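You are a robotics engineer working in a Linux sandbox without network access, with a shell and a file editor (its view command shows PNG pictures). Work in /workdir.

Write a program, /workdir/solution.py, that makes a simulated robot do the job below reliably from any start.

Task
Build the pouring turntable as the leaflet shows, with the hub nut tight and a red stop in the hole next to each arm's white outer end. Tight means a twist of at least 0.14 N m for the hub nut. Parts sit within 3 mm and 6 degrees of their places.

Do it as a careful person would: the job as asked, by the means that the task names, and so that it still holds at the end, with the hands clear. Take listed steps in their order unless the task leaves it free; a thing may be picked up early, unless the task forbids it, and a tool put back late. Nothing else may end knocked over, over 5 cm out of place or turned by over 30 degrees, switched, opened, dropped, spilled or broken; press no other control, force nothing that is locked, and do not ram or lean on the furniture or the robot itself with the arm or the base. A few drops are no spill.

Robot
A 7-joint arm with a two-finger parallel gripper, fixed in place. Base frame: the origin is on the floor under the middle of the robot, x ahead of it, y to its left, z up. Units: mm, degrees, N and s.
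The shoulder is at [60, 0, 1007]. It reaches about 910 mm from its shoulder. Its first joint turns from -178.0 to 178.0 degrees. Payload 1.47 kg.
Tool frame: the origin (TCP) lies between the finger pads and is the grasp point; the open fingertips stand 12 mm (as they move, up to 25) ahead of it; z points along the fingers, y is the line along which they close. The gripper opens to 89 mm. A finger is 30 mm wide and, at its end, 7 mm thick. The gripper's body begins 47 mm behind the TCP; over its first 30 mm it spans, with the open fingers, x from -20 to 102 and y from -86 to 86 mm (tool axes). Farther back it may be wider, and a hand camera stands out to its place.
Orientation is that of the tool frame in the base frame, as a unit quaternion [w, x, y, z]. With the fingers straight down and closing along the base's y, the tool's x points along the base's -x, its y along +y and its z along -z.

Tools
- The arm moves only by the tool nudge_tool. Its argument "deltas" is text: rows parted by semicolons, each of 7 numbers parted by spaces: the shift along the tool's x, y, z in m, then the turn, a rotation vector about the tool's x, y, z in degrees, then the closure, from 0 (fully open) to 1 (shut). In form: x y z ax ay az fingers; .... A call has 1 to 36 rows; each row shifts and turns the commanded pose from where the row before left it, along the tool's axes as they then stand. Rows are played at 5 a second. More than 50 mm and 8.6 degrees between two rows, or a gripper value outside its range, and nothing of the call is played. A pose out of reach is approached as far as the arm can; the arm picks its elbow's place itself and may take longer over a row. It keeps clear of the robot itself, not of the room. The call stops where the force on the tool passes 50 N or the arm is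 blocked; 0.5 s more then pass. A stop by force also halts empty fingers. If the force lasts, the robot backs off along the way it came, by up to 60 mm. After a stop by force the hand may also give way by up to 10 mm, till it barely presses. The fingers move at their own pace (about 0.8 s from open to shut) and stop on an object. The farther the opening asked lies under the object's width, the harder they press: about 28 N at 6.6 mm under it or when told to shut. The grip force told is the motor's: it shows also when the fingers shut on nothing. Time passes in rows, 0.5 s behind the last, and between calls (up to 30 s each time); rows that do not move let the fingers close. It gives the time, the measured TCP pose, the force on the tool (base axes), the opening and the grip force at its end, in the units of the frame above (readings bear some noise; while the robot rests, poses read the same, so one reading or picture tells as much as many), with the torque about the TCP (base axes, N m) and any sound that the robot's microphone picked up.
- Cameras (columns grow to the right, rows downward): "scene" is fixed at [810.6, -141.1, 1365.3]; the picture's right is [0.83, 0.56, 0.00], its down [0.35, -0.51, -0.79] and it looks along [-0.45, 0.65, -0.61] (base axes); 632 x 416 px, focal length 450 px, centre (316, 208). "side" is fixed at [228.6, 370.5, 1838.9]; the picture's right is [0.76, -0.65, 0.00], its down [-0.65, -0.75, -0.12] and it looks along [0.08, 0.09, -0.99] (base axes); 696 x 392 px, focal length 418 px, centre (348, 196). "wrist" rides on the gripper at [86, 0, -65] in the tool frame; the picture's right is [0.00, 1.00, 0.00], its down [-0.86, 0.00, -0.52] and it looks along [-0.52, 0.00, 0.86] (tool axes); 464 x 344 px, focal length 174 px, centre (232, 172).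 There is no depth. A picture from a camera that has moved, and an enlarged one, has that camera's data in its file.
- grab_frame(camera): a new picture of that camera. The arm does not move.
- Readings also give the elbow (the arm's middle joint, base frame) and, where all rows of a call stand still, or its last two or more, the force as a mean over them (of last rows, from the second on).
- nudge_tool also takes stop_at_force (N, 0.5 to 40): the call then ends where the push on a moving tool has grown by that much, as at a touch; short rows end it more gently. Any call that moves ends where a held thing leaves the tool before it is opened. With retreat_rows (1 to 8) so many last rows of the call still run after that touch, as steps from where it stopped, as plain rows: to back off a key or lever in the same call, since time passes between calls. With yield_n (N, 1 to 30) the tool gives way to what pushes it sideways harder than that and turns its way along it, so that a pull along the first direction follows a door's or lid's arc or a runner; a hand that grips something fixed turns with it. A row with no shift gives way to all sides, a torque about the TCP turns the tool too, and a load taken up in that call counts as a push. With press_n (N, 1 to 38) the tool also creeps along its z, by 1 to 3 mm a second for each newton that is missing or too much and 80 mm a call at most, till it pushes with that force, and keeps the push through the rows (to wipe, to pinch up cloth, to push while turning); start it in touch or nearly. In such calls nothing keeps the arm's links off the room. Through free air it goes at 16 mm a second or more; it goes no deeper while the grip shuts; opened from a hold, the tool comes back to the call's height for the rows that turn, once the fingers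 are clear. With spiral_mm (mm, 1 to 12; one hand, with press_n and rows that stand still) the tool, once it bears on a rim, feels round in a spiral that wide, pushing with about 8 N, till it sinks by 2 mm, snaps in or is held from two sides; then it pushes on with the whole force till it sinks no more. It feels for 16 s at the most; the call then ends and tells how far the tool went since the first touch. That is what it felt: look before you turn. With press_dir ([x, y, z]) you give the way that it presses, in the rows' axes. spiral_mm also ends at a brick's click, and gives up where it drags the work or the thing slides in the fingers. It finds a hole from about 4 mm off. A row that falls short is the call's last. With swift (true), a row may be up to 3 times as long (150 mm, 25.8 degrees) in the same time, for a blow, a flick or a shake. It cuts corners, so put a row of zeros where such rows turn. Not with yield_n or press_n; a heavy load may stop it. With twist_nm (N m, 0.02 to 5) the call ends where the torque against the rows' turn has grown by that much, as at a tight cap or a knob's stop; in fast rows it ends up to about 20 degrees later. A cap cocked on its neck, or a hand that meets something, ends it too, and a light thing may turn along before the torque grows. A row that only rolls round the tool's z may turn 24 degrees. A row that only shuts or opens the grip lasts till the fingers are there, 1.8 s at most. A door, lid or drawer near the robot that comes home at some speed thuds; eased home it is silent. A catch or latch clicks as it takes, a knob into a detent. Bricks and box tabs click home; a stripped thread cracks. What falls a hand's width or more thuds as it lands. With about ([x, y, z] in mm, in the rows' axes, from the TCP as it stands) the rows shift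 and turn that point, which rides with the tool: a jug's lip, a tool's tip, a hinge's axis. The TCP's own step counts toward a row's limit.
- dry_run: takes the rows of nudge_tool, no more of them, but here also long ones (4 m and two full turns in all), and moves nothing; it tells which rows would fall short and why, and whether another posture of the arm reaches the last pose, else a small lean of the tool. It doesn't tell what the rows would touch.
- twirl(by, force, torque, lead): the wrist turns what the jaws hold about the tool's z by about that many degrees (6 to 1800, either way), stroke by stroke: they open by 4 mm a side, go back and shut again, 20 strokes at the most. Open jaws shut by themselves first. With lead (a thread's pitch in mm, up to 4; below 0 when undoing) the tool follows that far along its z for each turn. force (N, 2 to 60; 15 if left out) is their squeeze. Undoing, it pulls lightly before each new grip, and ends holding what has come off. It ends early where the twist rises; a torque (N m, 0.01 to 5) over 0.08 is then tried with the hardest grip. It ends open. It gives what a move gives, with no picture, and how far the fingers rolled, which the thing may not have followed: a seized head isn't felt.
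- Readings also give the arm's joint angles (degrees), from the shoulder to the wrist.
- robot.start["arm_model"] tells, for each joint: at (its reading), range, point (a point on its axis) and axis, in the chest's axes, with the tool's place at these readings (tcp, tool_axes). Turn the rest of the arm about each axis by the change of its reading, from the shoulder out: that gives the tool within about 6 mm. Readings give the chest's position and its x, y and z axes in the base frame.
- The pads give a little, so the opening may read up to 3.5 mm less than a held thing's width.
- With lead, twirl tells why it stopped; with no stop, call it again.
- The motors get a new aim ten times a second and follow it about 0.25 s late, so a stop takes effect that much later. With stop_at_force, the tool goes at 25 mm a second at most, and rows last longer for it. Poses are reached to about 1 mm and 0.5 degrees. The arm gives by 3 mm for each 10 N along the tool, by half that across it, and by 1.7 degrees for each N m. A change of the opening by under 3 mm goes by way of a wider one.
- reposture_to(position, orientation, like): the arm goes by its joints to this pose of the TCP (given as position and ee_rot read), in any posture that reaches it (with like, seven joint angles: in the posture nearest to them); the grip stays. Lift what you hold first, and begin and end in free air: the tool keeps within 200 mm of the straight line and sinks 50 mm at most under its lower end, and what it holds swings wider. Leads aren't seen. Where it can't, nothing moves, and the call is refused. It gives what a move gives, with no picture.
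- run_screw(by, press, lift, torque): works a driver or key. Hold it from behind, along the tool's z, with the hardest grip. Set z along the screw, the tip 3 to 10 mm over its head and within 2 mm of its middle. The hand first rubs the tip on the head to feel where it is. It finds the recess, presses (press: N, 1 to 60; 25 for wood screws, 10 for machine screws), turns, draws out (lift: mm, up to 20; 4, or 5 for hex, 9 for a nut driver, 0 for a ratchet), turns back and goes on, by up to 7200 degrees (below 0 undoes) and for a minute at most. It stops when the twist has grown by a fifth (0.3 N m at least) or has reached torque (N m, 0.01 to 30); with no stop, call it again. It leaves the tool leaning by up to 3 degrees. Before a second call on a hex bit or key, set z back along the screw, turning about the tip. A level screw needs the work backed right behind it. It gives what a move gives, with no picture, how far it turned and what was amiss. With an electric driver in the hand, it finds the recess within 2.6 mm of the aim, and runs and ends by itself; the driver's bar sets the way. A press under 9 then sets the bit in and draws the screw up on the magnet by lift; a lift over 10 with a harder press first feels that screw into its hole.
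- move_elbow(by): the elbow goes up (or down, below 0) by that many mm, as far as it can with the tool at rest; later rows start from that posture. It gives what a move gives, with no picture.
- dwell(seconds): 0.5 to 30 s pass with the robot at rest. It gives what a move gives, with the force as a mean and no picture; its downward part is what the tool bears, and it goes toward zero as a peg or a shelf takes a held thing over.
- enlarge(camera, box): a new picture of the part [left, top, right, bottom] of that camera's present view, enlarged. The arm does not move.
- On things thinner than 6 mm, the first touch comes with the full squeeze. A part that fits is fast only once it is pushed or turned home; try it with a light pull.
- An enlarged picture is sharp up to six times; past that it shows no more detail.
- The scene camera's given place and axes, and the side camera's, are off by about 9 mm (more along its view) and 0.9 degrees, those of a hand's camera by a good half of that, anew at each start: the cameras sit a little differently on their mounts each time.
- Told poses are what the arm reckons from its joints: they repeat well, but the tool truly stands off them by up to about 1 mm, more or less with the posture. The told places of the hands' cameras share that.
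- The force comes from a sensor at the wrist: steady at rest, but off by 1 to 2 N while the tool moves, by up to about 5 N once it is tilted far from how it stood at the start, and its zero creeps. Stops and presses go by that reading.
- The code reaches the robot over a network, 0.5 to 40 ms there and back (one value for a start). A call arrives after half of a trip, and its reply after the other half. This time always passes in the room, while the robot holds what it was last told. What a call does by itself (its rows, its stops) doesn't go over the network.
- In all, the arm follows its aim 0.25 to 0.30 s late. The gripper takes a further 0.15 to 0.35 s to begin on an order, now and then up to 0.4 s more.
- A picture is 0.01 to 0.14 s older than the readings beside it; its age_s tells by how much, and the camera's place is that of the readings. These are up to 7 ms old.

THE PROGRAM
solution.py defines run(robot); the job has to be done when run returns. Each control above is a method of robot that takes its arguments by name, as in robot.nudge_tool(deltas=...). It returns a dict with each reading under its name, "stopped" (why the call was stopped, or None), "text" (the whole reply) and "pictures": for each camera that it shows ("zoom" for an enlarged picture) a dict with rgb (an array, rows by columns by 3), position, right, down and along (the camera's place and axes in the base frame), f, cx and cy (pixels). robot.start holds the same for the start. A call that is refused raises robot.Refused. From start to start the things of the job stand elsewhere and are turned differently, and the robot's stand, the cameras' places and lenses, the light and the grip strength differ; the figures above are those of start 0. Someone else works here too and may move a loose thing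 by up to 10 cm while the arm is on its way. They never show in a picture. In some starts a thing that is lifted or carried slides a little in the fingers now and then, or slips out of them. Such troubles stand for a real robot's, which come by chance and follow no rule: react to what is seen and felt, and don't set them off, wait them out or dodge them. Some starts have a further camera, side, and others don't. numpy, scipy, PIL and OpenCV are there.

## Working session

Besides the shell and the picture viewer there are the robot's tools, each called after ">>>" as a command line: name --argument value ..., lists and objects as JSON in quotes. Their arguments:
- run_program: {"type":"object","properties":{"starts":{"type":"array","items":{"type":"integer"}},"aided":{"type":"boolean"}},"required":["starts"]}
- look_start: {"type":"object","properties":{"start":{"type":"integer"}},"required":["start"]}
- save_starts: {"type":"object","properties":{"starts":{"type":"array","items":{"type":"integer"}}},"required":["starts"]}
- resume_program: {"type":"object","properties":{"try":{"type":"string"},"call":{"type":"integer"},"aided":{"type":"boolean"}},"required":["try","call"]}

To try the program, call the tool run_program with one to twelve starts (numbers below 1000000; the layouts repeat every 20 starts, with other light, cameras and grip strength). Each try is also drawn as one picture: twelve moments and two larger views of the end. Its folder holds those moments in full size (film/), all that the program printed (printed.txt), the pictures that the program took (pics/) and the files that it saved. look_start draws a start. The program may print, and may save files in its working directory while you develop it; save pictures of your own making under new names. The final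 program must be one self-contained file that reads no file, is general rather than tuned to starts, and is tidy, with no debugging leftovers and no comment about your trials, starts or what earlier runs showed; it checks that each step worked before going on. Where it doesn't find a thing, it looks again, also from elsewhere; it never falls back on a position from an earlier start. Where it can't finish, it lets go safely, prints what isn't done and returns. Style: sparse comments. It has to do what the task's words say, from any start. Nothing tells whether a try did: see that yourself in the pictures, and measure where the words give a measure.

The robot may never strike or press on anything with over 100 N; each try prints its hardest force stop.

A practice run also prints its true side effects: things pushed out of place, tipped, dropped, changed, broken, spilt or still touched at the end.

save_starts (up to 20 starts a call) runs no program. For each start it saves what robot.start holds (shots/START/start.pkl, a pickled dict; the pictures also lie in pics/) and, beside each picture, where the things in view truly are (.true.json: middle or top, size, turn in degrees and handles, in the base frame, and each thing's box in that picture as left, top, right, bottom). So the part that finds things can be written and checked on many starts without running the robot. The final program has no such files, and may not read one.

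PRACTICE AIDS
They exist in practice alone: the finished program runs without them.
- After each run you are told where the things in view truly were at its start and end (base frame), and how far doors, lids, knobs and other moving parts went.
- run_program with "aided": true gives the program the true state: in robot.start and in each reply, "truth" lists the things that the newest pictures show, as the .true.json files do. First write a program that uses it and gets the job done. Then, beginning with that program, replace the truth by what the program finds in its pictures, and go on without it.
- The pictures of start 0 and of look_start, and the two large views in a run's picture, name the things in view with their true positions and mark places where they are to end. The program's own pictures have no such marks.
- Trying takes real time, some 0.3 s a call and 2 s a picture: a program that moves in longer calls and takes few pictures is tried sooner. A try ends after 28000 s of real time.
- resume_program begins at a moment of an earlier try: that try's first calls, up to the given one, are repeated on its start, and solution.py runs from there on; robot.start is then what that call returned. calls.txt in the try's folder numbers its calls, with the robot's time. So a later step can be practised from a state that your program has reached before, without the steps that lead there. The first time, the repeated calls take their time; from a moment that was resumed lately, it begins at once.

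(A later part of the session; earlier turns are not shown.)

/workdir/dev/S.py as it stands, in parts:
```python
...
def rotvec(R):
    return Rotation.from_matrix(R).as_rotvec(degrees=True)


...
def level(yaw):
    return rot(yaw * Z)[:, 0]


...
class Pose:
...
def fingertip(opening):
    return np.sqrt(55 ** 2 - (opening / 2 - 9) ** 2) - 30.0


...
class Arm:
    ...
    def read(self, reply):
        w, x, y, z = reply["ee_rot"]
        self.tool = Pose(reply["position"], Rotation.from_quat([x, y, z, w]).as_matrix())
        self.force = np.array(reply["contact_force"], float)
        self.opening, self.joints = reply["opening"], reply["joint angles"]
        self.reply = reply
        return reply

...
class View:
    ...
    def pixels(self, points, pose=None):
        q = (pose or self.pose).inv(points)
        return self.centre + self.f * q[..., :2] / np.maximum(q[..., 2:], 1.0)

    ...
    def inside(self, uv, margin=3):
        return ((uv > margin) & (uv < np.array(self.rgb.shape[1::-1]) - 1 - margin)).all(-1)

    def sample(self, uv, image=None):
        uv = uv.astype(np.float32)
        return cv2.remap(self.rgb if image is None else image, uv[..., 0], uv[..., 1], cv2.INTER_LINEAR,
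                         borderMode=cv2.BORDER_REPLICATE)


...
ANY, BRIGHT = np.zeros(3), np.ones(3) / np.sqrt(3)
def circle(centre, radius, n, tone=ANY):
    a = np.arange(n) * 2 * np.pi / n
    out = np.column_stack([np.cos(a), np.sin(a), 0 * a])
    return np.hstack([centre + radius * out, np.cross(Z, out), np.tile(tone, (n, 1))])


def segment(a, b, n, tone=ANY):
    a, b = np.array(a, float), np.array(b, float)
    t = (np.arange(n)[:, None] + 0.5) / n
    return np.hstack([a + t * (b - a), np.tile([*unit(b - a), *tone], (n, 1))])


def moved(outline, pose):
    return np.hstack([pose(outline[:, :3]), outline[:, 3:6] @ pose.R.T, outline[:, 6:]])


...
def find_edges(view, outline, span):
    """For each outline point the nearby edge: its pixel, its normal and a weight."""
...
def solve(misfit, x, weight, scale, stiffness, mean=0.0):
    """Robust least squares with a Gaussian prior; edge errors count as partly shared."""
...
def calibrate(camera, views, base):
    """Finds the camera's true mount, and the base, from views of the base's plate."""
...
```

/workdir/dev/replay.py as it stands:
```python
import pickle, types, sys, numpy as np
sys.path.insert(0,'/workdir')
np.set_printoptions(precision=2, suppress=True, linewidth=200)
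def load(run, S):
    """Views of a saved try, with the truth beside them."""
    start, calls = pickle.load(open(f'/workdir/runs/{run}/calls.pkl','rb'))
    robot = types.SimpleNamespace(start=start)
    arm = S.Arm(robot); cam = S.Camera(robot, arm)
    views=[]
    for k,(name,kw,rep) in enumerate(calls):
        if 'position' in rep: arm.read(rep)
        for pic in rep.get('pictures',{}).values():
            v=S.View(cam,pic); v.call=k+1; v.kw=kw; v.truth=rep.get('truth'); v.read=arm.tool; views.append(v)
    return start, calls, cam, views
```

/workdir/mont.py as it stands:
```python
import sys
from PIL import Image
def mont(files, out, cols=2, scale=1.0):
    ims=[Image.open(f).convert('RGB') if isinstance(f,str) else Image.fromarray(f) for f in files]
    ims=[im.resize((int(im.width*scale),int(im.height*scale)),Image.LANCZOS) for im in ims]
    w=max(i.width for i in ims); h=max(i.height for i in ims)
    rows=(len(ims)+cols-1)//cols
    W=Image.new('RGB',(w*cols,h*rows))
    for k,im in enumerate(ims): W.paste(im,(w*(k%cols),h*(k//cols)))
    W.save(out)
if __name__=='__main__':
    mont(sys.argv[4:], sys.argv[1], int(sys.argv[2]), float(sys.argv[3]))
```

>>> run_program --starts '[0,1,2,3,7,9,11,12,15,16,18,19]' --aided true

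```text
start 0: the program ran to its end; ended at 16 s after 18 calls; force stops 0; side effects: none; picture: runs/006_start0/film.png
truly, at the start (base frame, mm): ball cage middle [662.0, 341.0, 749.0], turned 61.0 degrees; steel ball middle [580.0, 197.0, 750.0], turned -174.0 degrees; steel ball middle [493.0, 412.0, 750.0], turned 31.0 degrees; steel ball middle [499.0, 282.0, 750.0], turned 57.0 degrees; steel ball middle [411.0, 280.0, 750.0], turned 170.0 degrees; steel ball middle [554.0, 513.0, 750.0], turned -17.0 degrees; steel ball middle [365.0, 342.0, 750.0], turned 60.0 degrees; turntable platter middle [233.0, 778.0, 756.0], turned -45.0 degrees; turntable arm middle [-34.0, 724.0, 748.0], turned 145.0 degrees; canvas stop middle [179.0, 465.0, 747.0], turned -103.0 degrees; turntable arm middle [94.0, 677.0, 748.0], turned 45.0 degrees; canvas stop middle [262.0, 511.0, 758.0], turned 12.0 degrees; turntable arm middle [113.0, 602.0, 748.0], turned -127.0 degrees; canvas stop middle [281.0, 443.0, 760.0], turned -45.0 degrees; turntable arm middle [176.0, 595.0, 748.0], turned 45.0 degrees; canvas stop middle [357.0, 434.0, 749.0], turned 135.0 degrees
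truly, at the end (base frame, mm): ball cage middle [662.0, 341.0, 749.0], turned 61.0 degrees; steel ball middle [580.0, 197.0, 750.0], turned -174.0 degrees; steel ball middle [493.0, 412.0, 750.0], turned 31.0 degrees; steel ball middle [499.0, 282.0, 750.0], turned 57.0 degrees; steel ball middle [411.0, 280.0, 750.0], turned 170.0 degrees; steel ball middle [554.0, 513.0, 750.0], turned -17.0 degrees; steel ball middle [365.0, 342.0, 750.0], turned 60.0 degrees; turntable platter middle [233.0, 778.0, 756.0], turned -45.0 degrees; turntable arm middle [-34.0, 724.0, 748.0], turned 145.0 degrees; canvas stop middle [179.0, 465.0, 747.0], turned -103.0 degrees; turntable arm middle [94.0, 677.0, 748.0], turned 45.0 degrees; canvas stop middle [262.0, 511.0, 758.0], turned 12.0 degrees; turntable arm middle [113.0, 602.0, 748.0], turned -127.0 degrees; canvas stop middle [281.0, 443.0, 760.0], turned -45.0 degrees; turntable arm middle [176.0, 595.0, 748.0], turned 45.0 degrees; canvas stop middle [357.0, 434.0, 749.0], turned 135.0 degrees

start 1: the program ran to its end; ended at 15 s after 18 calls; force stops 0; side effects: none; picture: runs/006_start1/film.png
truly, at the start (base frame, mm): ball cage middle [735.0, 276.0, 749.0], turned 9.0 degrees; steel ball middle [542.0, 209.0, 750.0], turned -173.0 degrees; steel ball middle [416.0, 359.0, 750.0], turned -77.0 degrees; steel ball middle [539.0, 364.0, 750.0], turned 123.0 degrees; steel ball middle [522.0, 140.0, 739.0], turned 102.0 degrees; steel ball middle [594.0, 385.0, 750.0], turned 74.0 degrees; steel ball middle [619.0, 419.0, 750.0], turned -24.0 degrees; turntable platter middle [334.0, 735.0, 756.0], turned -132.0 degrees; turntable arm middle [82.0, 683.0, 748.0], turned 43.0 degrees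; canvas stop middle [228.0, 422.0, 747.0], turned -54.0 degrees; turntable arm middle [242.0, 646.0, 748.0], turned -49.0 degrees; canvas stop middle [276.0, 368.0, 747.0], turned 47.0 degrees; turntable arm middle [206.0, 565.0, 748.0], turned 45.0 degrees; canvas stop middle [353.0, 342.0, 758.0], turned 130.0 degrees; turntable arm middle [247.0, 524.0, 748.0], turned 45.0 degrees; canvas stop middle [349.0, 302.0, 747.0], turned -15.0 degrees
truly, at the end (base frame, mm): ball cage middle [735.0, 276.0, 749.0], turned 9.0 degrees; steel ball middle [542.0, 209.0, 750.0], turned -173.0 degrees; steel ball middle [416.0, 359.0, 750.0], turned -77.0 degrees; steel ball middle [539.0, 364.0, 750.0], turned 123.0 degrees; steel ball middle [522.0, 140.0, 739.0], turned 102.0 degrees; steel ball middle [594.0, 385.0, 750.0], turned 74.0 degrees; steel ball middle [619.0, 419.0, 750.0], turned -24.0 degrees; turntable platter middle [334.0, 735.0, 756.0], turned -132.0 degrees; turntable arm middle [82.0, 683.0, 748.0], turned 43.0 degrees; canvas stop middle [228.0, 422.0, 747.0], turned -54.0 degrees; turntable arm middle [242.0, 646.0, 748.0], turned -49.0 degrees; canvas stop middle [276.0, 368.0, 747.0], turned 47.0 degrees; turntable arm middle [206.0, 565.0, 748.0], turned 45.0 degrees; canvas stop middle [353.0, 342.0, 758.0], turned 130.0 degrees; turntable arm middle [247.0, 524.0, 748.0], turned 45.0 degrees; canvas stop middle [349.0, 302.0, 747.0], turned -15.0 degrees

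start 2: the program ran to its end; ended at 14 s after 18 calls; force stops 0; side effects: none; picture: runs/006_start2/film.png
truly, at the start (base frame, mm): ball cage middle [508.0, 313.0, 749.0], turned -46.0 degrees; steel ball middle [413.0, 108.0, 739.0], turned -41.0 degrees; steel ball middle [432.0, 397.0, 750.0], turned 81.0 degrees; steel ball middle [251.0, 374.0, 750.0], turned -136.0 degrees; steel ball middle [414.0, 227.0, 750.0], turned 153.0 degrees; steel ball middle [277.0, 246.0, 739.0], turned -149.0 degrees; steel ball middle [459.0, 197.0, 750.0], turned 17.0 degrees; turntable platter middle [139.0, 743.0, 756.0], turned -49.0 degrees; turntable arm middle [-86.0, 639.0, 748.0], turned 114.0 degrees; canvas stop middle [163.0, 511.0, 758.0], turned -9.0 degrees; turntable arm middle [16.0, 590.0, 748.0], turned -148.0 degrees; canvas stop middle [141.0, 378.0, 747.0], turned -131.0 degrees; turntable arm middle [64.0, 565.0, 748.0], turned 45.0 degrees; canvas stop middle [184.0, 366.0, 758.0], turned 79.0 degrees; turntable arm middle [105.0, 524.0, 748.0], turned 45.0 degrees; canvas stop middle [193.0, 326.0, 747.0], turned 131.0 degrees
truly, at the end (base frame, mm): ball cage middle [508.0, 313.0, 749.0], turned -46.0 degrees; steel ball middle [413.0, 108.0, 739.0], turned -41.0 degrees; steel ball middle [432.0, 397.0, 750.0], turned 81.0 degrees; steel ball middle [251.0, 374.0, 750.0], turned -136.0 degrees; steel ball middle [414.0, 227.0, 750.0], turned 153.0 degrees; steel ball middle [277.0, 246.0, 739.0], turned -149.0 degrees; steel ball middle [459.0, 197.0, 750.0], turned 17.0 degrees; turntable platter middle [139.0, 743.0, 756.0], turned -49.0 degrees; turntable arm middle [-86.0, 639.0, 748.0], turned 114.0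 degrees; canvas stop middle [163.0, 511.0, 758.0], turned -9.0 degrees; turntable arm middle [16.0, 590.0, 748.0], turned -148.0 degrees; canvas stop middle [141.0, 378.0, 747.0], turned -131.0 degrees; turntable arm middle [64.0, 565.0, 748.0], turned 45.0 degrees; canvas stop middle [184.0, 366.0, 758.0], turned 79.0 degrees; turntable arm middle [105.0, 524.0, 748.0], turned 45.0 degrees; canvas stop middle [193.0, 326.0, 747.0], turned 131.0 degrees

start 3: the program ran to its end; ended at 15 s after 18 calls; force stops 0; side effects: none; picture: runs/006_start3/film.png
truly, at the start (base frame, mm): ball cage middle [636.0, 412.0, 749.0], turned 167.0 degrees; steel ball middle [563.0, 551.0, 750.0], turned 50.0 degrees; steel ball middle [648.0, 214.0, 750.0], turned -129.0 degrees; steel ball middle [568.0, 262.0, 750.0], turned -156.0 degrees; steel ball middle [283.0, 485.0, 750.0], turned 111.0 degrees; steel ball middle [595.0, 187.0, 750.0], turned -107.0 degrees; steel ball middle [560.0, 133.0, 750.0], turned -22.0 degrees; turntable platter middle [269.0, 743.0, 756.0], turned -45.0 degrees; turntable arm middle [59.0, 692.0, 748.0], turned -2.0 degrees; canvas stop middle [298.0, 580.0, 758.0], turned 140.0 degrees; turntable arm middle [129.0, 641.0, 748.0], turned 45.0 degrees; canvas stop middle [242.0, 451.0, 758.0], turned 80.0 degrees; turntable arm middle [170.0, 600.0, 748.0], turned 45.0 degrees; canvas stop middle [316.0, 408.0, 760.0], turned -45.0 degrees; turntable arm middle [211.0, 559.0, 748.0], turned 45.0 degrees; canvas stop middle [370.0, 406.0, 758.0], turned 160.0 degrees
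truly, at the end (base frame, mm): ball cage middle [636.0, 412.0, 749.0], turned 167.0 degrees; steel ball middle [563.0, 551.0, 750.0], turned 50.0 degrees; steel ball middle [648.0, 214.0, 750.0], turned -129.0 degrees; steel ball middle [568.0, 262.0, 750.0], turned -156.0 degrees; steel ball middle [283.0, 485.0, 750.0], turned 111.0 degrees; steel ball middle [595.0, 187.0, 750.0], turned -107.0 degrees; steel ball middle [560.0, 133.0, 750.0], turned -22.0 degrees; turntable platter middle [269.0, 743.0, 756.0], turned -45.0 degrees; turntable arm middle [59.0, 692.0, 748.0], turned -2.0 degrees; canvas stop middle [298.0, 580.0, 758.0], turned 140.0 degrees; turntable arm middle [129.0, 641.0, 748.0], turned 45.0 degrees; canvas stop middle [242.0, 451.0, 758.0], turned 80.0 degrees; turntable arm middle [170.0, 600.0, 748.0], turned 45.0 degrees; canvas stop middle [316.0, 408.0, 760.0], turned -45.0 degrees; turntable arm middle [211.0, 559.0, 748.0], turned 45.0 degrees; canvas stop middle [370.0, 406.0, 758.0], turned 160.0 degrees

start 7: the program ran to its end; ended at 15 s after 18 calls; force stops 0; side effects: none; picture: runs/006_start7/film.png
truly, at the start (base frame, mm): ball cage middle [699.0, 240.0, 749.0], turned -155.0 degrees; steel ball middle [378.0, 330.0, 750.0], turned 69.0 degrees; steel ball middle [467.0, 260.0, 750.0], turned 43.0 degrees; steel ball middle [463.0, 311.0, 750.0], turned -66.0 degrees; steel ball middle [537.0, 180.0, 750.0], turned 49.0 degrees; steel ball middle [563.0, 369.0, 750.0], turned 9.0 degrees; steel ball middle [512.0, 150.0, 750.0], turned -11.0 degrees; turntable platter middle [245.0, 726.0, 756.0], turned 28.0 degrees; turntable arm middle [7.0, 574.0, 737.0], turned -44.0 degrees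; canvas stop middle [266.0, 426.0, 758.0], turned -154.0 degrees; turntable arm middle [129.0, 571.0, 748.0], turned 45.0 degrees; canvas stop middle [319.0, 384.0, 758.0], turned -28.0 degrees; turntable arm middle [170.0, 530.0, 748.0], turned 45.0 degrees; canvas stop middle [316.0, 337.0, 760.0], turned -45.0 degrees; turntable arm middle [211.0, 489.0, 748.0], turned 45.0 degrees; canvas stop middle [360.0, 261.0, 758.0], turned 22.0 degrees
truly, at the end (base frame, mm): ball cage middle [699.0, 240.0, 749.0], turned -155.0 degrees; steel ball middle [378.0, 330.0, 750.0], turned 69.0 degrees; steel ball middle [467.0, 260.0, 750.0], turned 43.0 degrees; steel ball middle [463.0, 311.0, 750.0], turned -66.0 degrees; steel ball middle [537.0, 180.0, 750.0], turned 49.0 degrees; steel ball middle [563.0, 369.0, 750.0], turned 9.0 degrees; steel ball middle [512.0, 150.0, 750.0], turned -11.0 degrees; turntable platter middle [245.0, 726.0, 756.0], turned 28.0 degrees; turntable arm middle [7.0, 574.0, 737.0], turned -44.0 degrees; canvas stop middle [266.0, 426.0, 758.0], turned -154.0 degrees; turntable arm middle [129.0, 571.0, 748.0], turned 45.0 degrees; canvas stop middle [319.0, 384.0, 758.0], turned -28.0 degrees; turntable arm middle [170.0, 530.0, 748.0], turned 45.0 degrees; canvas stop middle [316.0, 337.0, 760.0], turned -45.0 degrees; turntable arm middle [211.0, 489.0, 748.0], turned 45.0 degrees; canvas stop middle [360.0, 261.0, 758.0], turned 22.0 degrees

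start 9: the program ran to its end; ended at 15 s after 18 calls; force stops 0; side effects: none; picture: runs/006_start9/film.png
truly, at the start (base frame, mm): ball cage middle [605.0, 272.0, 749.0], turned -45.0 degrees; steel ball middle [533.0, 93.0, 750.0], turned -21.0 degrees; steel ball middle [281.0, 235.0, 739.0], turned -14.0 degrees; steel ball middle [441.0, 267.0, 750.0], turned 108.0 degrees; steel ball middle [559.0, 156.0, 750.0], turned 6.0 degrees; steel ball middle [389.0, 132.0, 739.0], turned -15.0 degrees; steel ball middle [560.0, 431.0, 750.0], turned 166.0 degrees; turntable platter middle [233.0, 636.0, 756.0], turned -45.0 degrees; turntable arm middle [20.0, 604.0, 748.0], turned 77.0 degrees; canvas stop middle [278.0, 515.0, 758.0], turned 142.0 degrees; turntable arm middle [94.0, 535.0, 748.0], turned 45.0 degrees; canvas stop middle [247.0, 385.0, 758.0], turned 28.0 degrees; turntable arm middle [110.0, 470.0, 748.0], turned -129.0 degrees; canvas stop middle [297.0, 336.0, 749.0], turned -97.0 degrees; turntable arm middle [176.0, 453.0, 748.0], turned 45.0 degrees; canvas stop middle [337.0, 293.0, 758.0], turned 120.0 degrees
truly, at the end (base frame, mm): ball cage middle [605.0, 272.0, 749.0], turned -45.0 degrees; steel ball middle [533.0, 93.0, 750.0], turned -21.0 degrees; steel ball middle [281.0, 235.0, 739.0], turned -14.0 degrees; steel ball middle [441.0, 267.0, 750.0], turned 108.0 degrees; steel ball middle [559.0, 156.0, 750.0], turned 6.0 degrees; steel ball middle [389.0, 132.0, 739.0], turned -15.0 degrees; steel ball middle [560.0, 431.0, 750.0], turned 166.0 degrees; turntable platter middle [233.0, 636.0, 756.0], turned -45.0 degrees; turntable arm middle [20.0, 604.0, 748.0], turned 77.0 degrees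; canvas stop middle [278.0, 515.0, 758.0], turned 142.0 degrees; turntable arm middle [94.0, 535.0, 748.0], turned 45.0 degrees; canvas stop middle [247.0, 385.0, 758.0], turned 28.0 degrees; turntable arm middle [110.0, 470.0, 748.0], turned -129.0 degrees; canvas stop middle [297.0, 336.0, 749.0], turned -97.0 degrees; turntable arm middle [176.0, 453.0, 748.0], turned 45.0 degrees; canvas stop middle [337.0, 293.0, 758.0], turned 120.0 degrees

start 11: the program ran to its end; ended at 14 s after 18 calls; force stops 0; side effects: none; picture: runs/006_start11/film.png
truly, at the start (base frame, mm): ball cage middle [566.0, 356.0, 749.0], turned 62.0 degrees; steel ball middle [399.0, 186.0, 750.0], turned -178.0 degrees; steel ball middle [488.0, 120.0, 750.0], turned -167.0 degrees; steel ball middle [271.0, 252.0, 739.0], turned 50.0 degrees; steel ball middle [503.0, 228.0, 750.0], turned -132.0 degrees; steel ball middle [472.0, 467.0, 750.0], turned 36.0 degrees; steel ball middle [521.0, 187.0, 750.0], turned 91.0 degrees; turntable platter middle [168.0, 740.0, 756.0], turned 139.0 degrees; turntable arm middle [-84.0, 647.0, 748.0], turned 111.0 degrees; canvas stop middle [57.0, 451.0, 747.0], turned -22.0 degrees; turntable arm middle [23.0, 606.0, 748.0], turned 45.0 degrees; canvas stop middle [156.0, 510.0, 749.0], turned -58.0 degrees; turntable arm middle [64.0, 565.0, 748.0], turned 45.0 degrees; canvas stop middle [211.0, 419.0, 758.0], turned -152.0 degrees; turntable arm middle [105.0, 524.0, 748.0], turned 45.0 degrees; canvas stop middle [187.0, 314.0, 747.0], turned 4.0 degrees
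truly, at the end (base frame, mm): ball cage middle [566.0, 356.0, 749.0], turned 62.0 degrees; steel ball middle [399.0, 186.0, 750.0], turned -178.0 degrees; steel ball middle [488.0, 120.0, 750.0], turned -167.0 degrees; steel ball middle [271.0, 252.0, 739.0], turned 50.0 degrees; steel ball middle [503.0, 228.0, 750.0], turned -132.0 degrees; steel ball middle [472.0, 467.0, 750.0], turned 36.0 degrees; steel ball middle [521.0, 187.0, 750.0], turned 91.0 degrees; turntable platter middle [168.0, 740.0, 756.0], turned 139.0 degrees; turntable arm middle [-84.0, 647.0, 748.0], turned 111.0 degrees; canvas stop middle [57.0, 451.0, 747.0], turned -22.0 degrees; turntable arm middle [23.0, 606.0, 748.0], turned 45.0 degrees; canvas stop middle [156.0, 510.0, 749.0], turned -58.0 degrees; turntable arm middle [64.0, 565.0, 748.0], turned 45.0 degrees; canvas stop middle [211.0, 419.0, 758.0], turned -152.0 degrees; turntable arm middle [105.0, 524.0, 748.0], turned 45.0 degrees; canvas stop middle [187.0, 314.0, 747.0], turned 4.0 degrees

start 12: the program ran to its end; ended at 15 s after 18 calls; force stops 0; side effects: none; picture: runs/006_start12/film.png
truly, at the start (base frame, mm): ball cage middle [655.0, 368.0, 749.0], turned 21.0 degrees; steel ball middle [457.0, 249.0, 750.0], turned -157.0 degrees; steel ball middle [524.0, 168.0, 750.0], turned 154.0 degrees; steel ball middle [506.0, 321.0, 750.0], turned 122.0 degrees; steel ball middle [246.0, 342.0, 739.0], turned -30.0 degrees; steel ball middle [388.0, 381.0, 750.0], turned -141.0 degrees; steel ball middle [582.0, 223.0, 750.0], turned -10.0 degrees; turntable platter middle [198.0, 743.0, 756.0], turned -45.0 degrees; turntable arm middle [-32.0, 684.0, 748.0], turned 166.0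 degrees; canvas stop middle [137.0, 437.0, 747.0], turned 78.0 degrees; turntable arm middle [59.0, 641.0, 748.0], turned 45.0 degrees; canvas stop middle [187.0, 387.0, 747.0], turned -120.0 degrees; turntable arm middle [100.0, 600.0, 748.0], turned 45.0 degrees; canvas stop middle [257.0, 380.0, 754.0], turned -131.0 degrees; turntable arm middle [135.0, 520.0, 748.0], turned 44.0 degrees; canvas stop middle [314.0, 364.0, 758.0], turned 54.0 degrees
truly, at the end (base frame, mm): ball cage middle [655.0, 368.0, 749.0], turned 21.0 degrees; steel ball middle [457.0, 249.0, 750.0], turned -157.0 degrees; steel ball middle [524.0, 168.0, 750.0], turned 154.0 degrees; steel ball middle [506.0, 321.0, 750.0], turned 122.0 degrees; steel ball middle [246.0, 342.0, 739.0], turned -30.0 degrees; steel ball middle [388.0, 381.0, 750.0], turned -141.0 degrees; steel ball middle [582.0, 223.0, 750.0], turned -10.0 degrees; turntable platter middle [198.0, 743.0, 756.0], turned -45.0 degrees; turntable arm middle [-32.0, 684.0, 748.0], turned 166.0 degrees; canvas stop middle [137.0, 437.0, 747.0], turned 78.0 degrees; turntable arm middle [59.0, 641.0, 748.0], turned 45.0 degrees; canvas stop middle [187.0, 387.0, 747.0], turned -120.0 degrees; turntable arm middle [100.0, 600.0, 748.0], turned 45.0 degrees; canvas stop middle [257.0, 380.0, 754.0], turned -131.0 degrees; turntable arm middle [135.0, 520.0, 748.0], turned 44.0 degrees; canvas stop middle [314.0, 364.0, 758.0], turned 54.0 degrees

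start 15: the program ran to its end; ended at 15 s after 18 calls; force stops 0; side effects: none; picture: runs/006_start15/film.png
truly, at the start (base frame, mm): ball cage middle [712.0, 313.0, 749.0], turned 119.0 degrees; steel ball middle [558.0, 93.0, 739.0], turned 141.0 degrees; steel ball middle [634.0, 225.0, 750.0], turned -142.0 degrees; steel ball middle [639.0, 485.0, 750.0], turned -64.0 degrees; steel ball middle [530.0, 359.0, 750.0], turned 109.0 degrees; steel ball middle [547.0, 167.0, 750.0], turned -168.0 degrees; steel ball middle [499.0, 158.0, 739.0], turned -4.0 degrees; turntable platter middle [254.0, 757.0, 756.0], turned -41.0 degrees; turntable arm middle [55.0, 716.0, 747.0], turned -51.0 degrees; canvas stop middle [237.0, 419.0, 747.0], turned -160.0 degrees; turntable arm middle [119.0, 599.0, 748.0], turned 27.0 degrees; canvas stop middle [318.0, 465.0, 758.0], turned 77.0 degrees; turntable arm middle [206.0, 565.0, 748.0], turned 45.0 degrees; canvas stop middle [372.0, 397.0, 758.0], turned -94.0 degrees; turntable arm middle [210.0, 506.0, 748.0], turned 45.0 degrees; canvas stop middle [364.0, 346.0, 754.0], turned -1.0 degrees
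truly, at the end (base frame, mm): ball cage middle [712.0, 313.0, 749.0], turned 119.0 degrees; steel ball middle [558.0, 93.0, 739.0], turned 141.0 degrees; steel ball middle [634.0, 225.0, 750.0], turned -142.0 degrees; steel ball middle [639.0, 485.0, 750.0], turned -64.0 degrees; steel ball middle [530.0, 359.0, 750.0], turned 109.0 degrees; steel ball middle [547.0, 167.0, 750.0], turned -168.0 degrees; steel ball middle [499.0, 158.0, 739.0], turned -4.0 degrees; turntable platter middle [254.0, 757.0, 756.0], turned -41.0 degrees; turntable arm middle [55.0, 716.0, 747.0], turned -51.0 degrees; canvas stop middle [237.0, 419.0, 747.0], turned -160.0 degrees; turntable arm middle [119.0, 599.0, 748.0], turned 27.0 degrees; canvas stop middle [318.0, 465.0, 758.0], turned 77.0 degrees; turntable arm middle [206.0, 565.0, 748.0], turned 45.0 degrees; canvas stop middle [372.0, 397.0, 758.0], turned -94.0 degrees; turntable arm middle [210.0, 506.0, 748.0], turned 45.0 degrees; canvas stop middle [364.0, 346.0, 754.0], turned -1.0 degrees

start 16: the program ran to its end; ended at 15 s after 18 calls; force stops 0; side effects: none; picture: runs/006_start16/film.png
truly, at the start (base frame, mm): ball cage middle [589.0, 312.0, 749.0], turned 144.0 degrees; steel ball middle [396.0, 248.0, 750.0], turned 54.0 degrees; steel ball middle [284.0, 238.0, 739.0], turned 114.0 degrees; steel ball middle [406.0, 406.0, 750.0], turned 114.0 degrees; steel ball middle [469.0, 241.0, 750.0], turned 75.0 degrees; steel ball middle [436.0, 101.0, 750.0], turned -78.0 degrees; steel ball middle [365.0, 366.0, 750.0], turned -16.0 degrees; turntable platter middle [162.0, 707.0, 756.0], turned -45.0 degrees; turntable arm middle [-87.0, 677.0, 748.0], turned -114.0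 degrees; canvas stop middle [192.0, 544.0, 758.0], turned 68.0 degrees; turntable arm middle [23.0, 606.0, 748.0], turned 45.0 degrees; canvas stop middle [124.0, 391.0, 747.0], turned 151.0 degrees; turntable arm middle [64.0, 565.0, 748.0], turned 45.0 degrees; canvas stop middle [223.0, 347.0, 758.0], turned -163.0 degrees; turntable arm middle [105.0, 524.0, 748.0], turned 45.0 degrees; canvas stop middle [291.0, 347.0, 758.0], turned -60.0 degrees
truly, at the end (base frame, mm): ball cage middle [589.0, 312.0, 749.0], turned 144.0 degrees; steel ball middle [396.0, 248.0, 750.0], turned 54.0 degrees; steel ball middle [284.0, 238.0, 739.0], turned 114.0 degrees; steel ball middle [406.0, 406.0, 750.0], turned 114.0 degrees; steel ball middle [469.0, 241.0, 750.0], turned 75.0 degrees; steel ball middle [436.0, 101.0, 750.0], turned -78.0 degrees; steel ball middle [365.0, 366.0, 750.0], turned -16.0 degrees; turntable platter middle [162.0, 707.0, 756.0], turned -45.0 degrees; turntable arm middle [-87.0, 677.0, 748.0], turned -114.0 degrees; canvas stop middle [192.0, 544.0, 758.0], turned 68.0 degrees; turntable arm middle [23.0, 606.0, 748.0], turned 45.0 degrees; canvas stop middle [124.0, 391.0, 747.0], turned 151.0 degrees; turntable arm middle [64.0, 565.0, 748.0], turned 45.0 degrees; canvas stop middle [223.0, 347.0, 758.0], turned -163.0 degrees; turntable arm middle [105.0, 524.0, 748.0], turned 45.0 degrees; canvas stop middle [291.0, 347.0, 758.0], turned -60.0 degrees

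start 18: the program ran to its end; ended at 15 s after 18 calls; force stops 0; side effects: none; picture: runs/006_start18/film.png
truly, at the start (base frame, mm): ball cage middle [584.0, 327.0, 749.0], turned -87.0 degrees; steel ball middle [363.0, 186.0, 750.0], turned -36.0 degrees; steel ball middle [363.0, 250.0, 750.0], turned -12.0 degrees; steel ball middle [411.0, 199.0, 750.0], turned 41.0 degrees; steel ball middle [310.0, 326.0, 750.0], turned 93.0 degrees; steel ball middle [399.0, 101.0, 739.0], turned 110.0 degrees; steel ball middle [568.0, 113.0, 750.0], turned 28.0 degrees; turntable platter middle [266.0, 665.0, 756.0], turned 44.0 degrees; turntable arm middle [30.0, 722.0, 748.0], turned 79.0 degrees; canvas stop middle [186.0, 439.0, 758.0], turned -156.0 degrees; turntable arm middle [59.0, 571.0, 748.0], turned 45.0 degrees; canvas stop middle [194.0, 332.0, 747.0], turned -107.0 degrees; turntable arm middle [100.0, 530.0, 748.0], turned 45.0 degrees; canvas stop middle [286.0, 366.0, 749.0], turned 136.0 degrees; turntable arm middle [141.0, 489.0, 748.0], turned 45.0 degrees; canvas stop middle [284.0, 298.0, 760.0], turned -45.0 degrees
truly, at the end (base frame, mm): ball cage middle [584.0, 327.0, 749.0], turned -87.0 degrees; steel ball middle [363.0, 186.0, 750.0], turned -36.0 degrees; steel ball middle [363.0, 250.0, 750.0], turned -12.0 degrees; steel ball middle [411.0, 199.0, 750.0], turned 41.0 degrees; steel ball middle [310.0, 326.0, 750.0], turned 93.0 degrees; steel ball middle [399.0, 101.0, 739.0], turned 110.0 degrees; steel ball middle [568.0, 113.0, 750.0], turned 28.0 degrees; turntable platter middle [266.0, 665.0, 756.0], turned 44.0 degrees; turntable arm middle [30.0, 722.0, 748.0], turned 79.0 degrees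; canvas stop middle [186.0, 439.0, 758.0], turned -156.0 degrees; turntable arm middle [59.0, 571.0, 748.0], turned 45.0 degrees; canvas stop middle [194.0, 332.0, 747.0], turned -107.0 degrees; turntable arm middle [100.0, 530.0, 748.0], turned 45.0 degrees; canvas stop middle [286.0, 366.0, 749.0], turned 136.0 degrees; turntable arm middle [141.0, 489.0, 748.0], turned 45.0 degrees; canvas stop middle [284.0, 298.0, 760.0], turned -45.0 degrees

start 19: the program ran to its end; ended at 15 s after 18 calls; force stops 0; side effects: none; picture: runs/006_start19/film.png
truly, at the start (base frame, mm): ball cage middle [660.0, 308.0, 749.0], turned -31.0 degrees; steel ball middle [518.0, 204.0, 750.0], turned -58.0 degrees; steel ball middle [559.0, 144.0, 750.0], turned -127.0 degrees; steel ball middle [451.0, 379.0, 750.0], turned 70.0 degrees; steel ball middle [462.0, 82.0, 750.0], turned -41.0 degrees; steel ball middle [368.0, 153.0, 739.0], turned -43.0 degrees; steel ball middle [366.0, 224.0, 750.0], turned -166.0 degrees; turntable platter middle [202.0, 707.0, 756.0], turned 39.0 degrees; turntable arm middle [-52.0, 655.0, 748.0], turned 49.0 degrees; canvas stop middle [231.0, 517.0, 758.0], turned -107.0 degrees; turntable arm middle [8.0, 548.0, 748.0], turned -178.0 degrees; canvas stop middle [223.0, 404.0, 758.0], turned 0.0 degrees; turntable arm middle [100.0, 530.0, 748.0], turned 45.0 degrees; canvas stop middle [184.0, 321.0, 747.0], turned -46.0 degrees; turntable arm middle [141.0, 489.0, 748.0], turned 45.0 degrees; canvas stop middle [255.0, 288.0, 758.0], turned -37.0 degrees
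truly, at the end (base frame, mm): ball cage middle [660.0, 308.0, 749.0], turned -31.0 degrees; steel ball middle [518.0, 204.0, 750.0], turned -58.0 degrees; steel ball middle [559.0, 144.0, 750.0], turned -127.0 degrees; steel ball middle [451.0, 379.0, 750.0], turned 70.0 degrees; steel ball middle [462.0, 82.0, 750.0], turned -41.0 degrees; steel ball middle [368.0, 153.0, 739.0], turned -43.0 degrees; steel ball middle [366.0, 224.0, 750.0], turned -166.0 degrees; turntable platter middle [202.0, 707.0, 756.0], turned 39.0 degrees; turntable arm middle [-52.0, 655.0, 748.0], turned 49.0 degrees; canvas stop middle [231.0, 517.0, 758.0], turned -107.0 degrees; turntable arm middle [8.0, 548.0, 748.0], turned -178.0 degrees; canvas stop middle [223.0, 404.0, 758.0], turned 0.0 degrees; turntable arm middle [100.0, 530.0, 748.0], turned 45.0 degrees; canvas stop middle [184.0, 321.0, 747.0], turned -46.0 degrees; turntable arm middle [141.0, 489.0, 748.0], turned 45.0 degrees; canvas stop middle [255.0, 288.0, 758.0], turned -37.0 degrees
```

```bash
cd /workdir; ls -l --time-style=full-iso runs/006*/log.txt | cut -c40-
```

```text
3 16:19:24.590062360 +0000 runs/006_start0/log.txt
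3 16:19:48.706063241 +0000 runs/006_start1/log.txt
3 16:20:16.626064262 +0000 runs/006_start11/log.txt
3 16:20:09.870064015 +0000 runs/006_start12/log.txt
3 16:19:21.790062258 +0000 runs/006_start15/log.txt
3 16:20:11.886064089 +0000 runs/006_start16/log.txt
3 16:19:41.566062980 +0000 runs/006_start18/log.txt
3 16:20:12.886064125 +0000 runs/006_start19/log.txt
3 16:19:21.946062263 +0000 runs/006_start2/log.txt
3 16:19:47.086063182 +0000 runs/006_start3/log.txt
3 16:19:23.446062318 +0000 runs/006_start7/log.txt
3 16:19:43.378063047 +0000 runs/006_start9/log.txt
```

```bash
cd /workdir/dev
cat > t.py <<'EOF'
from replay import *
import S, cv2, re, time, glob, os
from mont import mont
ims=[]; D={}
for d in sorted(glob.glob('../runs/00[56]_*'),key=lambda s:int(s.split('start')[1])):
    run=os.path.basename(d)
    start,calls,cam,V=load(run,S)
    B=np.array([float(t) for t in re.search(r'base \S+ \[(.*)\]',open(f'../runs/{run}/log.txt').read()).group(1).split()])
    b,sh=S.calibrate(cam,[V[i] for i in (1,8,10,12)],B)
    print(run,b,round(sh,2),cam.mount.p,S.rotvec(cam.mount.R),(V[8].tool.p-V[8].read.p), re.search(r'base (\S+)',open(f'../runs/{run}/log.txt').read()).group(1)[:4])
    D[run]=(b,cam.mount.p,cam.mount.R)
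    u,w=np.meshgrid(np.arange(-560,560,2.),np.arange(260,-260,-2.))
    P=b+u[...,None]*S.level(-45)+w[...,None]*S.level(45)-20*S.Z
    uv=V[0].pixels(P); im=V[0].sample(uv)*0.5
    for v in V[2:8]:
        uv=v.pixels(P); m=v.inside(uv); im[m]=v.sample(uv)[m]
    ims.append(im.astype(np.uint8))
pickle.dump(D,open('cal.pkl','wb'))
mont(ims,'/tmp/a.png',3,1.1)
EOF
python3 t.py
```

```text
006_start0 [389.68 557.97 761.5 ] 1.0 [-1.32 -0.94  1.92] [-0.02 -0.27  0.73] [0.73 0.25 0.84] 0.37
006_start1 [458.78 486.83 762.81] 1.0 [-6.04 -5.74 -9.64] [-0.47 -0.05 -0.2 ] [-0.38 -1.09  0.8 ] 0.23
006_start2 [316.92 486.85 763.13] 1.0 [-2.62 -2.16 -7.91] [ 0.63 -0.17 -0.54] [-1.35  0.3   1.14] 0.28
006_start3 [422.96 524.6  761.95] 1.0 [ 1.6   1.64 -4.33] [ 0.13  0.64 -0.2 ] [-0.19  1.18  0.77] 0.51
005_start6 [495.31 522.9  762.49] 1.0 [ 1.62 -0.55 -3.03] [-0.64  0.11  0.56] [-0.21 -0.69  0.63] 0.32
006_start7 [423.82 451.78 761.92] 1.0 [ 6.12  3.96 -2.35] [-0.02  0.45  0.69] [ 0.6  -1.11  1.23] 0.29
005_start8 [494.62 524.28 761.39] 1.0 [ 0.56 -4.55  1.55] [ 0.15  0.2  -0.32] [0.26 0.98 0.73] 0.54
006_start9 [387.5  417.4  761.35] 1.0 [-2.13 -5.9   4.86] [-0.1  -0.48  0.6 ] [-0.99  0.32  1.37] 0.21
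006_start11 [319.03 487.13 762.23] 1.0 [ 0.99  0.92 -1.69] [0.1  0.06 0.01] [ 0.9  -0.36  1.24] 0.43
006_start12 [352.71 522.75 762.23] 1.0 [1.81 4.57 6.01] [ 0.03  0.79 -0.66] [-0.45 -0.6   1.02] 0.22
005_start13 [386.53 488.92 761.89] 1.0 [-1.71  1.72 -5.46] [-0.29 -0.04 -0.58] [-0.54  0.84  0.7 ] 0.42
006_start15 [459.65 488.11 762.11] 1.0 [ 0.07 -0.91  5.84] [-0.03 -0.2  -0.41] [ 0.67 -0.21  0.23] 0.31
006_start16 [317.57 487.37 759.78] 1.0 [-2.48 -2.07  1.94] [-0.11  0.1   0.67] [ 0.28 -0.69  0.86] 0.30
006_start18 [353.15 451.42 762.33] 1.0 [-2.75  7.52  3.48] [ 0.08  0.2  -0.74] [-1.52  0.32  0.71] 0.27
006_start19 [352.85 451.73 761.11] 1.0 [  3.7   -0.86 -12.57] [-0.5   0.48 -0.06] [ 0.93 -0.82  0.15] 0.20
```

View /tmp/a.png

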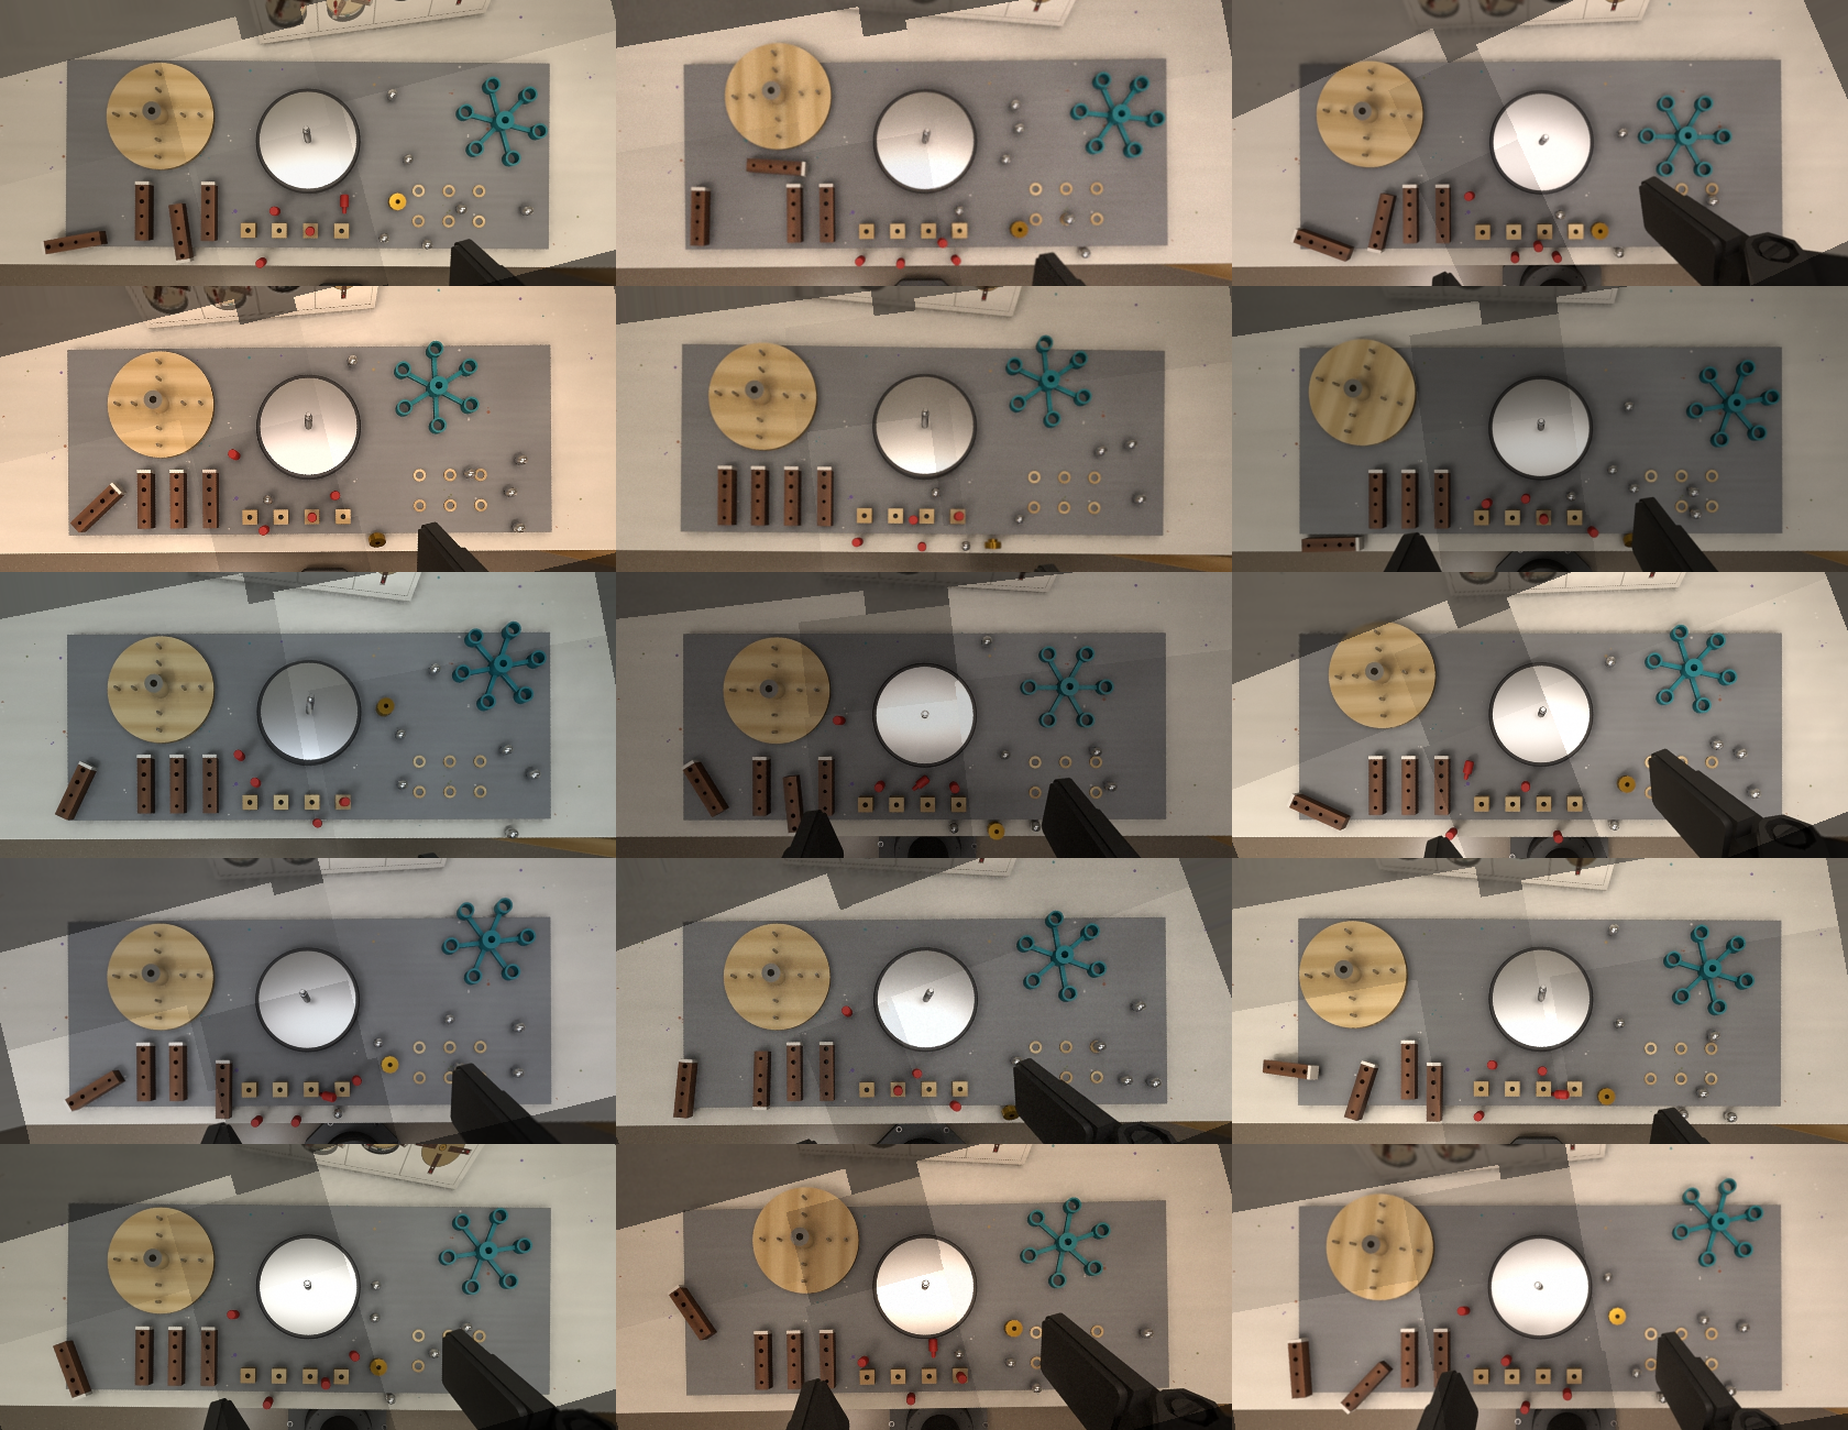

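```bash
cd /workdir/dev && cat > t.py <<'EOF'
from replay import *
import S, cv2, re, time, glob, os
from S import *
from mont import mont
D=pickle.load(open('cal.pkl','rb'))
def fingers(w,q):
    h,t=w/2,fingertip(w); out=[]
    for s in (1,-1):
        L=[((15+q[0],h+2.0,t),(15+q[0],h+5.5,t),5),((-11,h,t+q[1]),(11,h,t+q[1]),20),((-15+q[2],h,t-28),(-15+q[2],h,t-5),20),((15,h+7+q[3],t-1),(15,h+7+q[3],t-8),8)]
        for a,b,n in L:
            a,b=np.array(a)*[1,s,1],np.array(b)*[1,s,1]
            out.append(segment(*((a,b) if s<0 else (b,a)),n,-BRIGHT))
    return np.vstack(out)
ims=[]; Q=[]
for run,(b,mp,mR) in D.items():
    start,calls,cam,V=load(run,S); cam.mount=Pose(mp,mR)
    W=[V[9],V[13]]
    x=np.zeros(7)
    for span in (4,3,2,2):
        F=[find_edges(v,moved(fingers(v.opening,x[3:]),v.tool),span) for v in W]
        mis=lambda x: np.concatenate([((v.pixels(v.tool(fingers(v.opening,x[3:])[:,:3]+x[:3]*[0,1,0]))-uv)*n).sum(1) for v,(uv,n,_) in zip(W,F)])
        w=np.concatenate([f[2] for f in F])
        x=solve(mis,x,w,0.5,np.ones(7)*0.01)
    print(run,x[[1,3,4,5,6]],round(b[2],1),round(w.mean(),2),round(np.median(abs(mis(x))),2)); Q.append(x)
    if len(ims)<2:
        v=W[0]; im=cv2.resize((255*(v.rgb/255)**0.7).astype(np.uint8),None,fx=5,fy=5,interpolation=cv2.INTER_CUBIC)
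        for u in (v.pixels(v.tool(fingers(v.opening,x[3:])[:,:3]))+.5)*5: cv2.circle(im,tuple(int(k) for k in u),1,(0,255,0),-1)
        ims+= [np.ascontiguousarray(im[1000:1500,500:900]),np.ascontiguousarray(im[1000:1500,1400:1800])]
print(np.mean(Q,0),np.std(Q,0))
mont(ims,'/tmp/a.png',4,0.8)
EOF
python3 t.py
```

```text
006_start0 [ 0.   -1.88 -1.64  0.53  0.34] 761.5 0.99 0.21
006_start1 [-0.25 -2.58 -2.26  1.17 -0.06] 762.8 0.99 0.26
006_start2 [ 0.66 -2.8  -2.12  1.01  0.09] 763.1 0.99 0.26
006_start3 [-0.52 -1.27 -1.27  0.53  0.46] 761.9 0.99 0.15
005_start6 [ 0.5  -1.55 -1.7   1.05  0.2 ] 762.5 0.99 0.22
006_start7 [-0.32 -0.87 -0.96  0.91  0.42] 761.9 0.98 0.08
005_start8 [ 0.04 -1.64 -1.26  0.52  0.28] 761.4 0.97 0.1
006_start9 [ 0.22 -1.18 -0.86  0.7   0.36] 761.3 0.94 0.07
006_start11 [ 0.18 -1.99 -1.88  0.56  0.32] 762.2 1.0 0.06
006_start12 [-0.83 -1.42 -1.32  0.51  0.28] 762.2 0.95 0.12
005_start13 [ 0.45 -2.19 -2.12  0.75  0.42] 761.9 0.99 0.23
006_start15 [ 0.21 -2.   -1.76  0.56  0.37] 762.1 0.98 0.13
006_start16 [-0.89  0.29 -0.22 -0.96 -0.21] 759.8 0.72 0.22
006_start18 [ 0.19 -2.05 -1.52 -0.14 -0.17] 762.3 0.95 0.28
006_start19 [ 0.49 -1.78 -2.    1.35  0.49] 761.1 0.98 0.12
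[ 0.    0.01  0.   -1.66 -1.53  0.6   0.24] [0.   0.46 0.   0.72 0.54 0.54 0.22]
```

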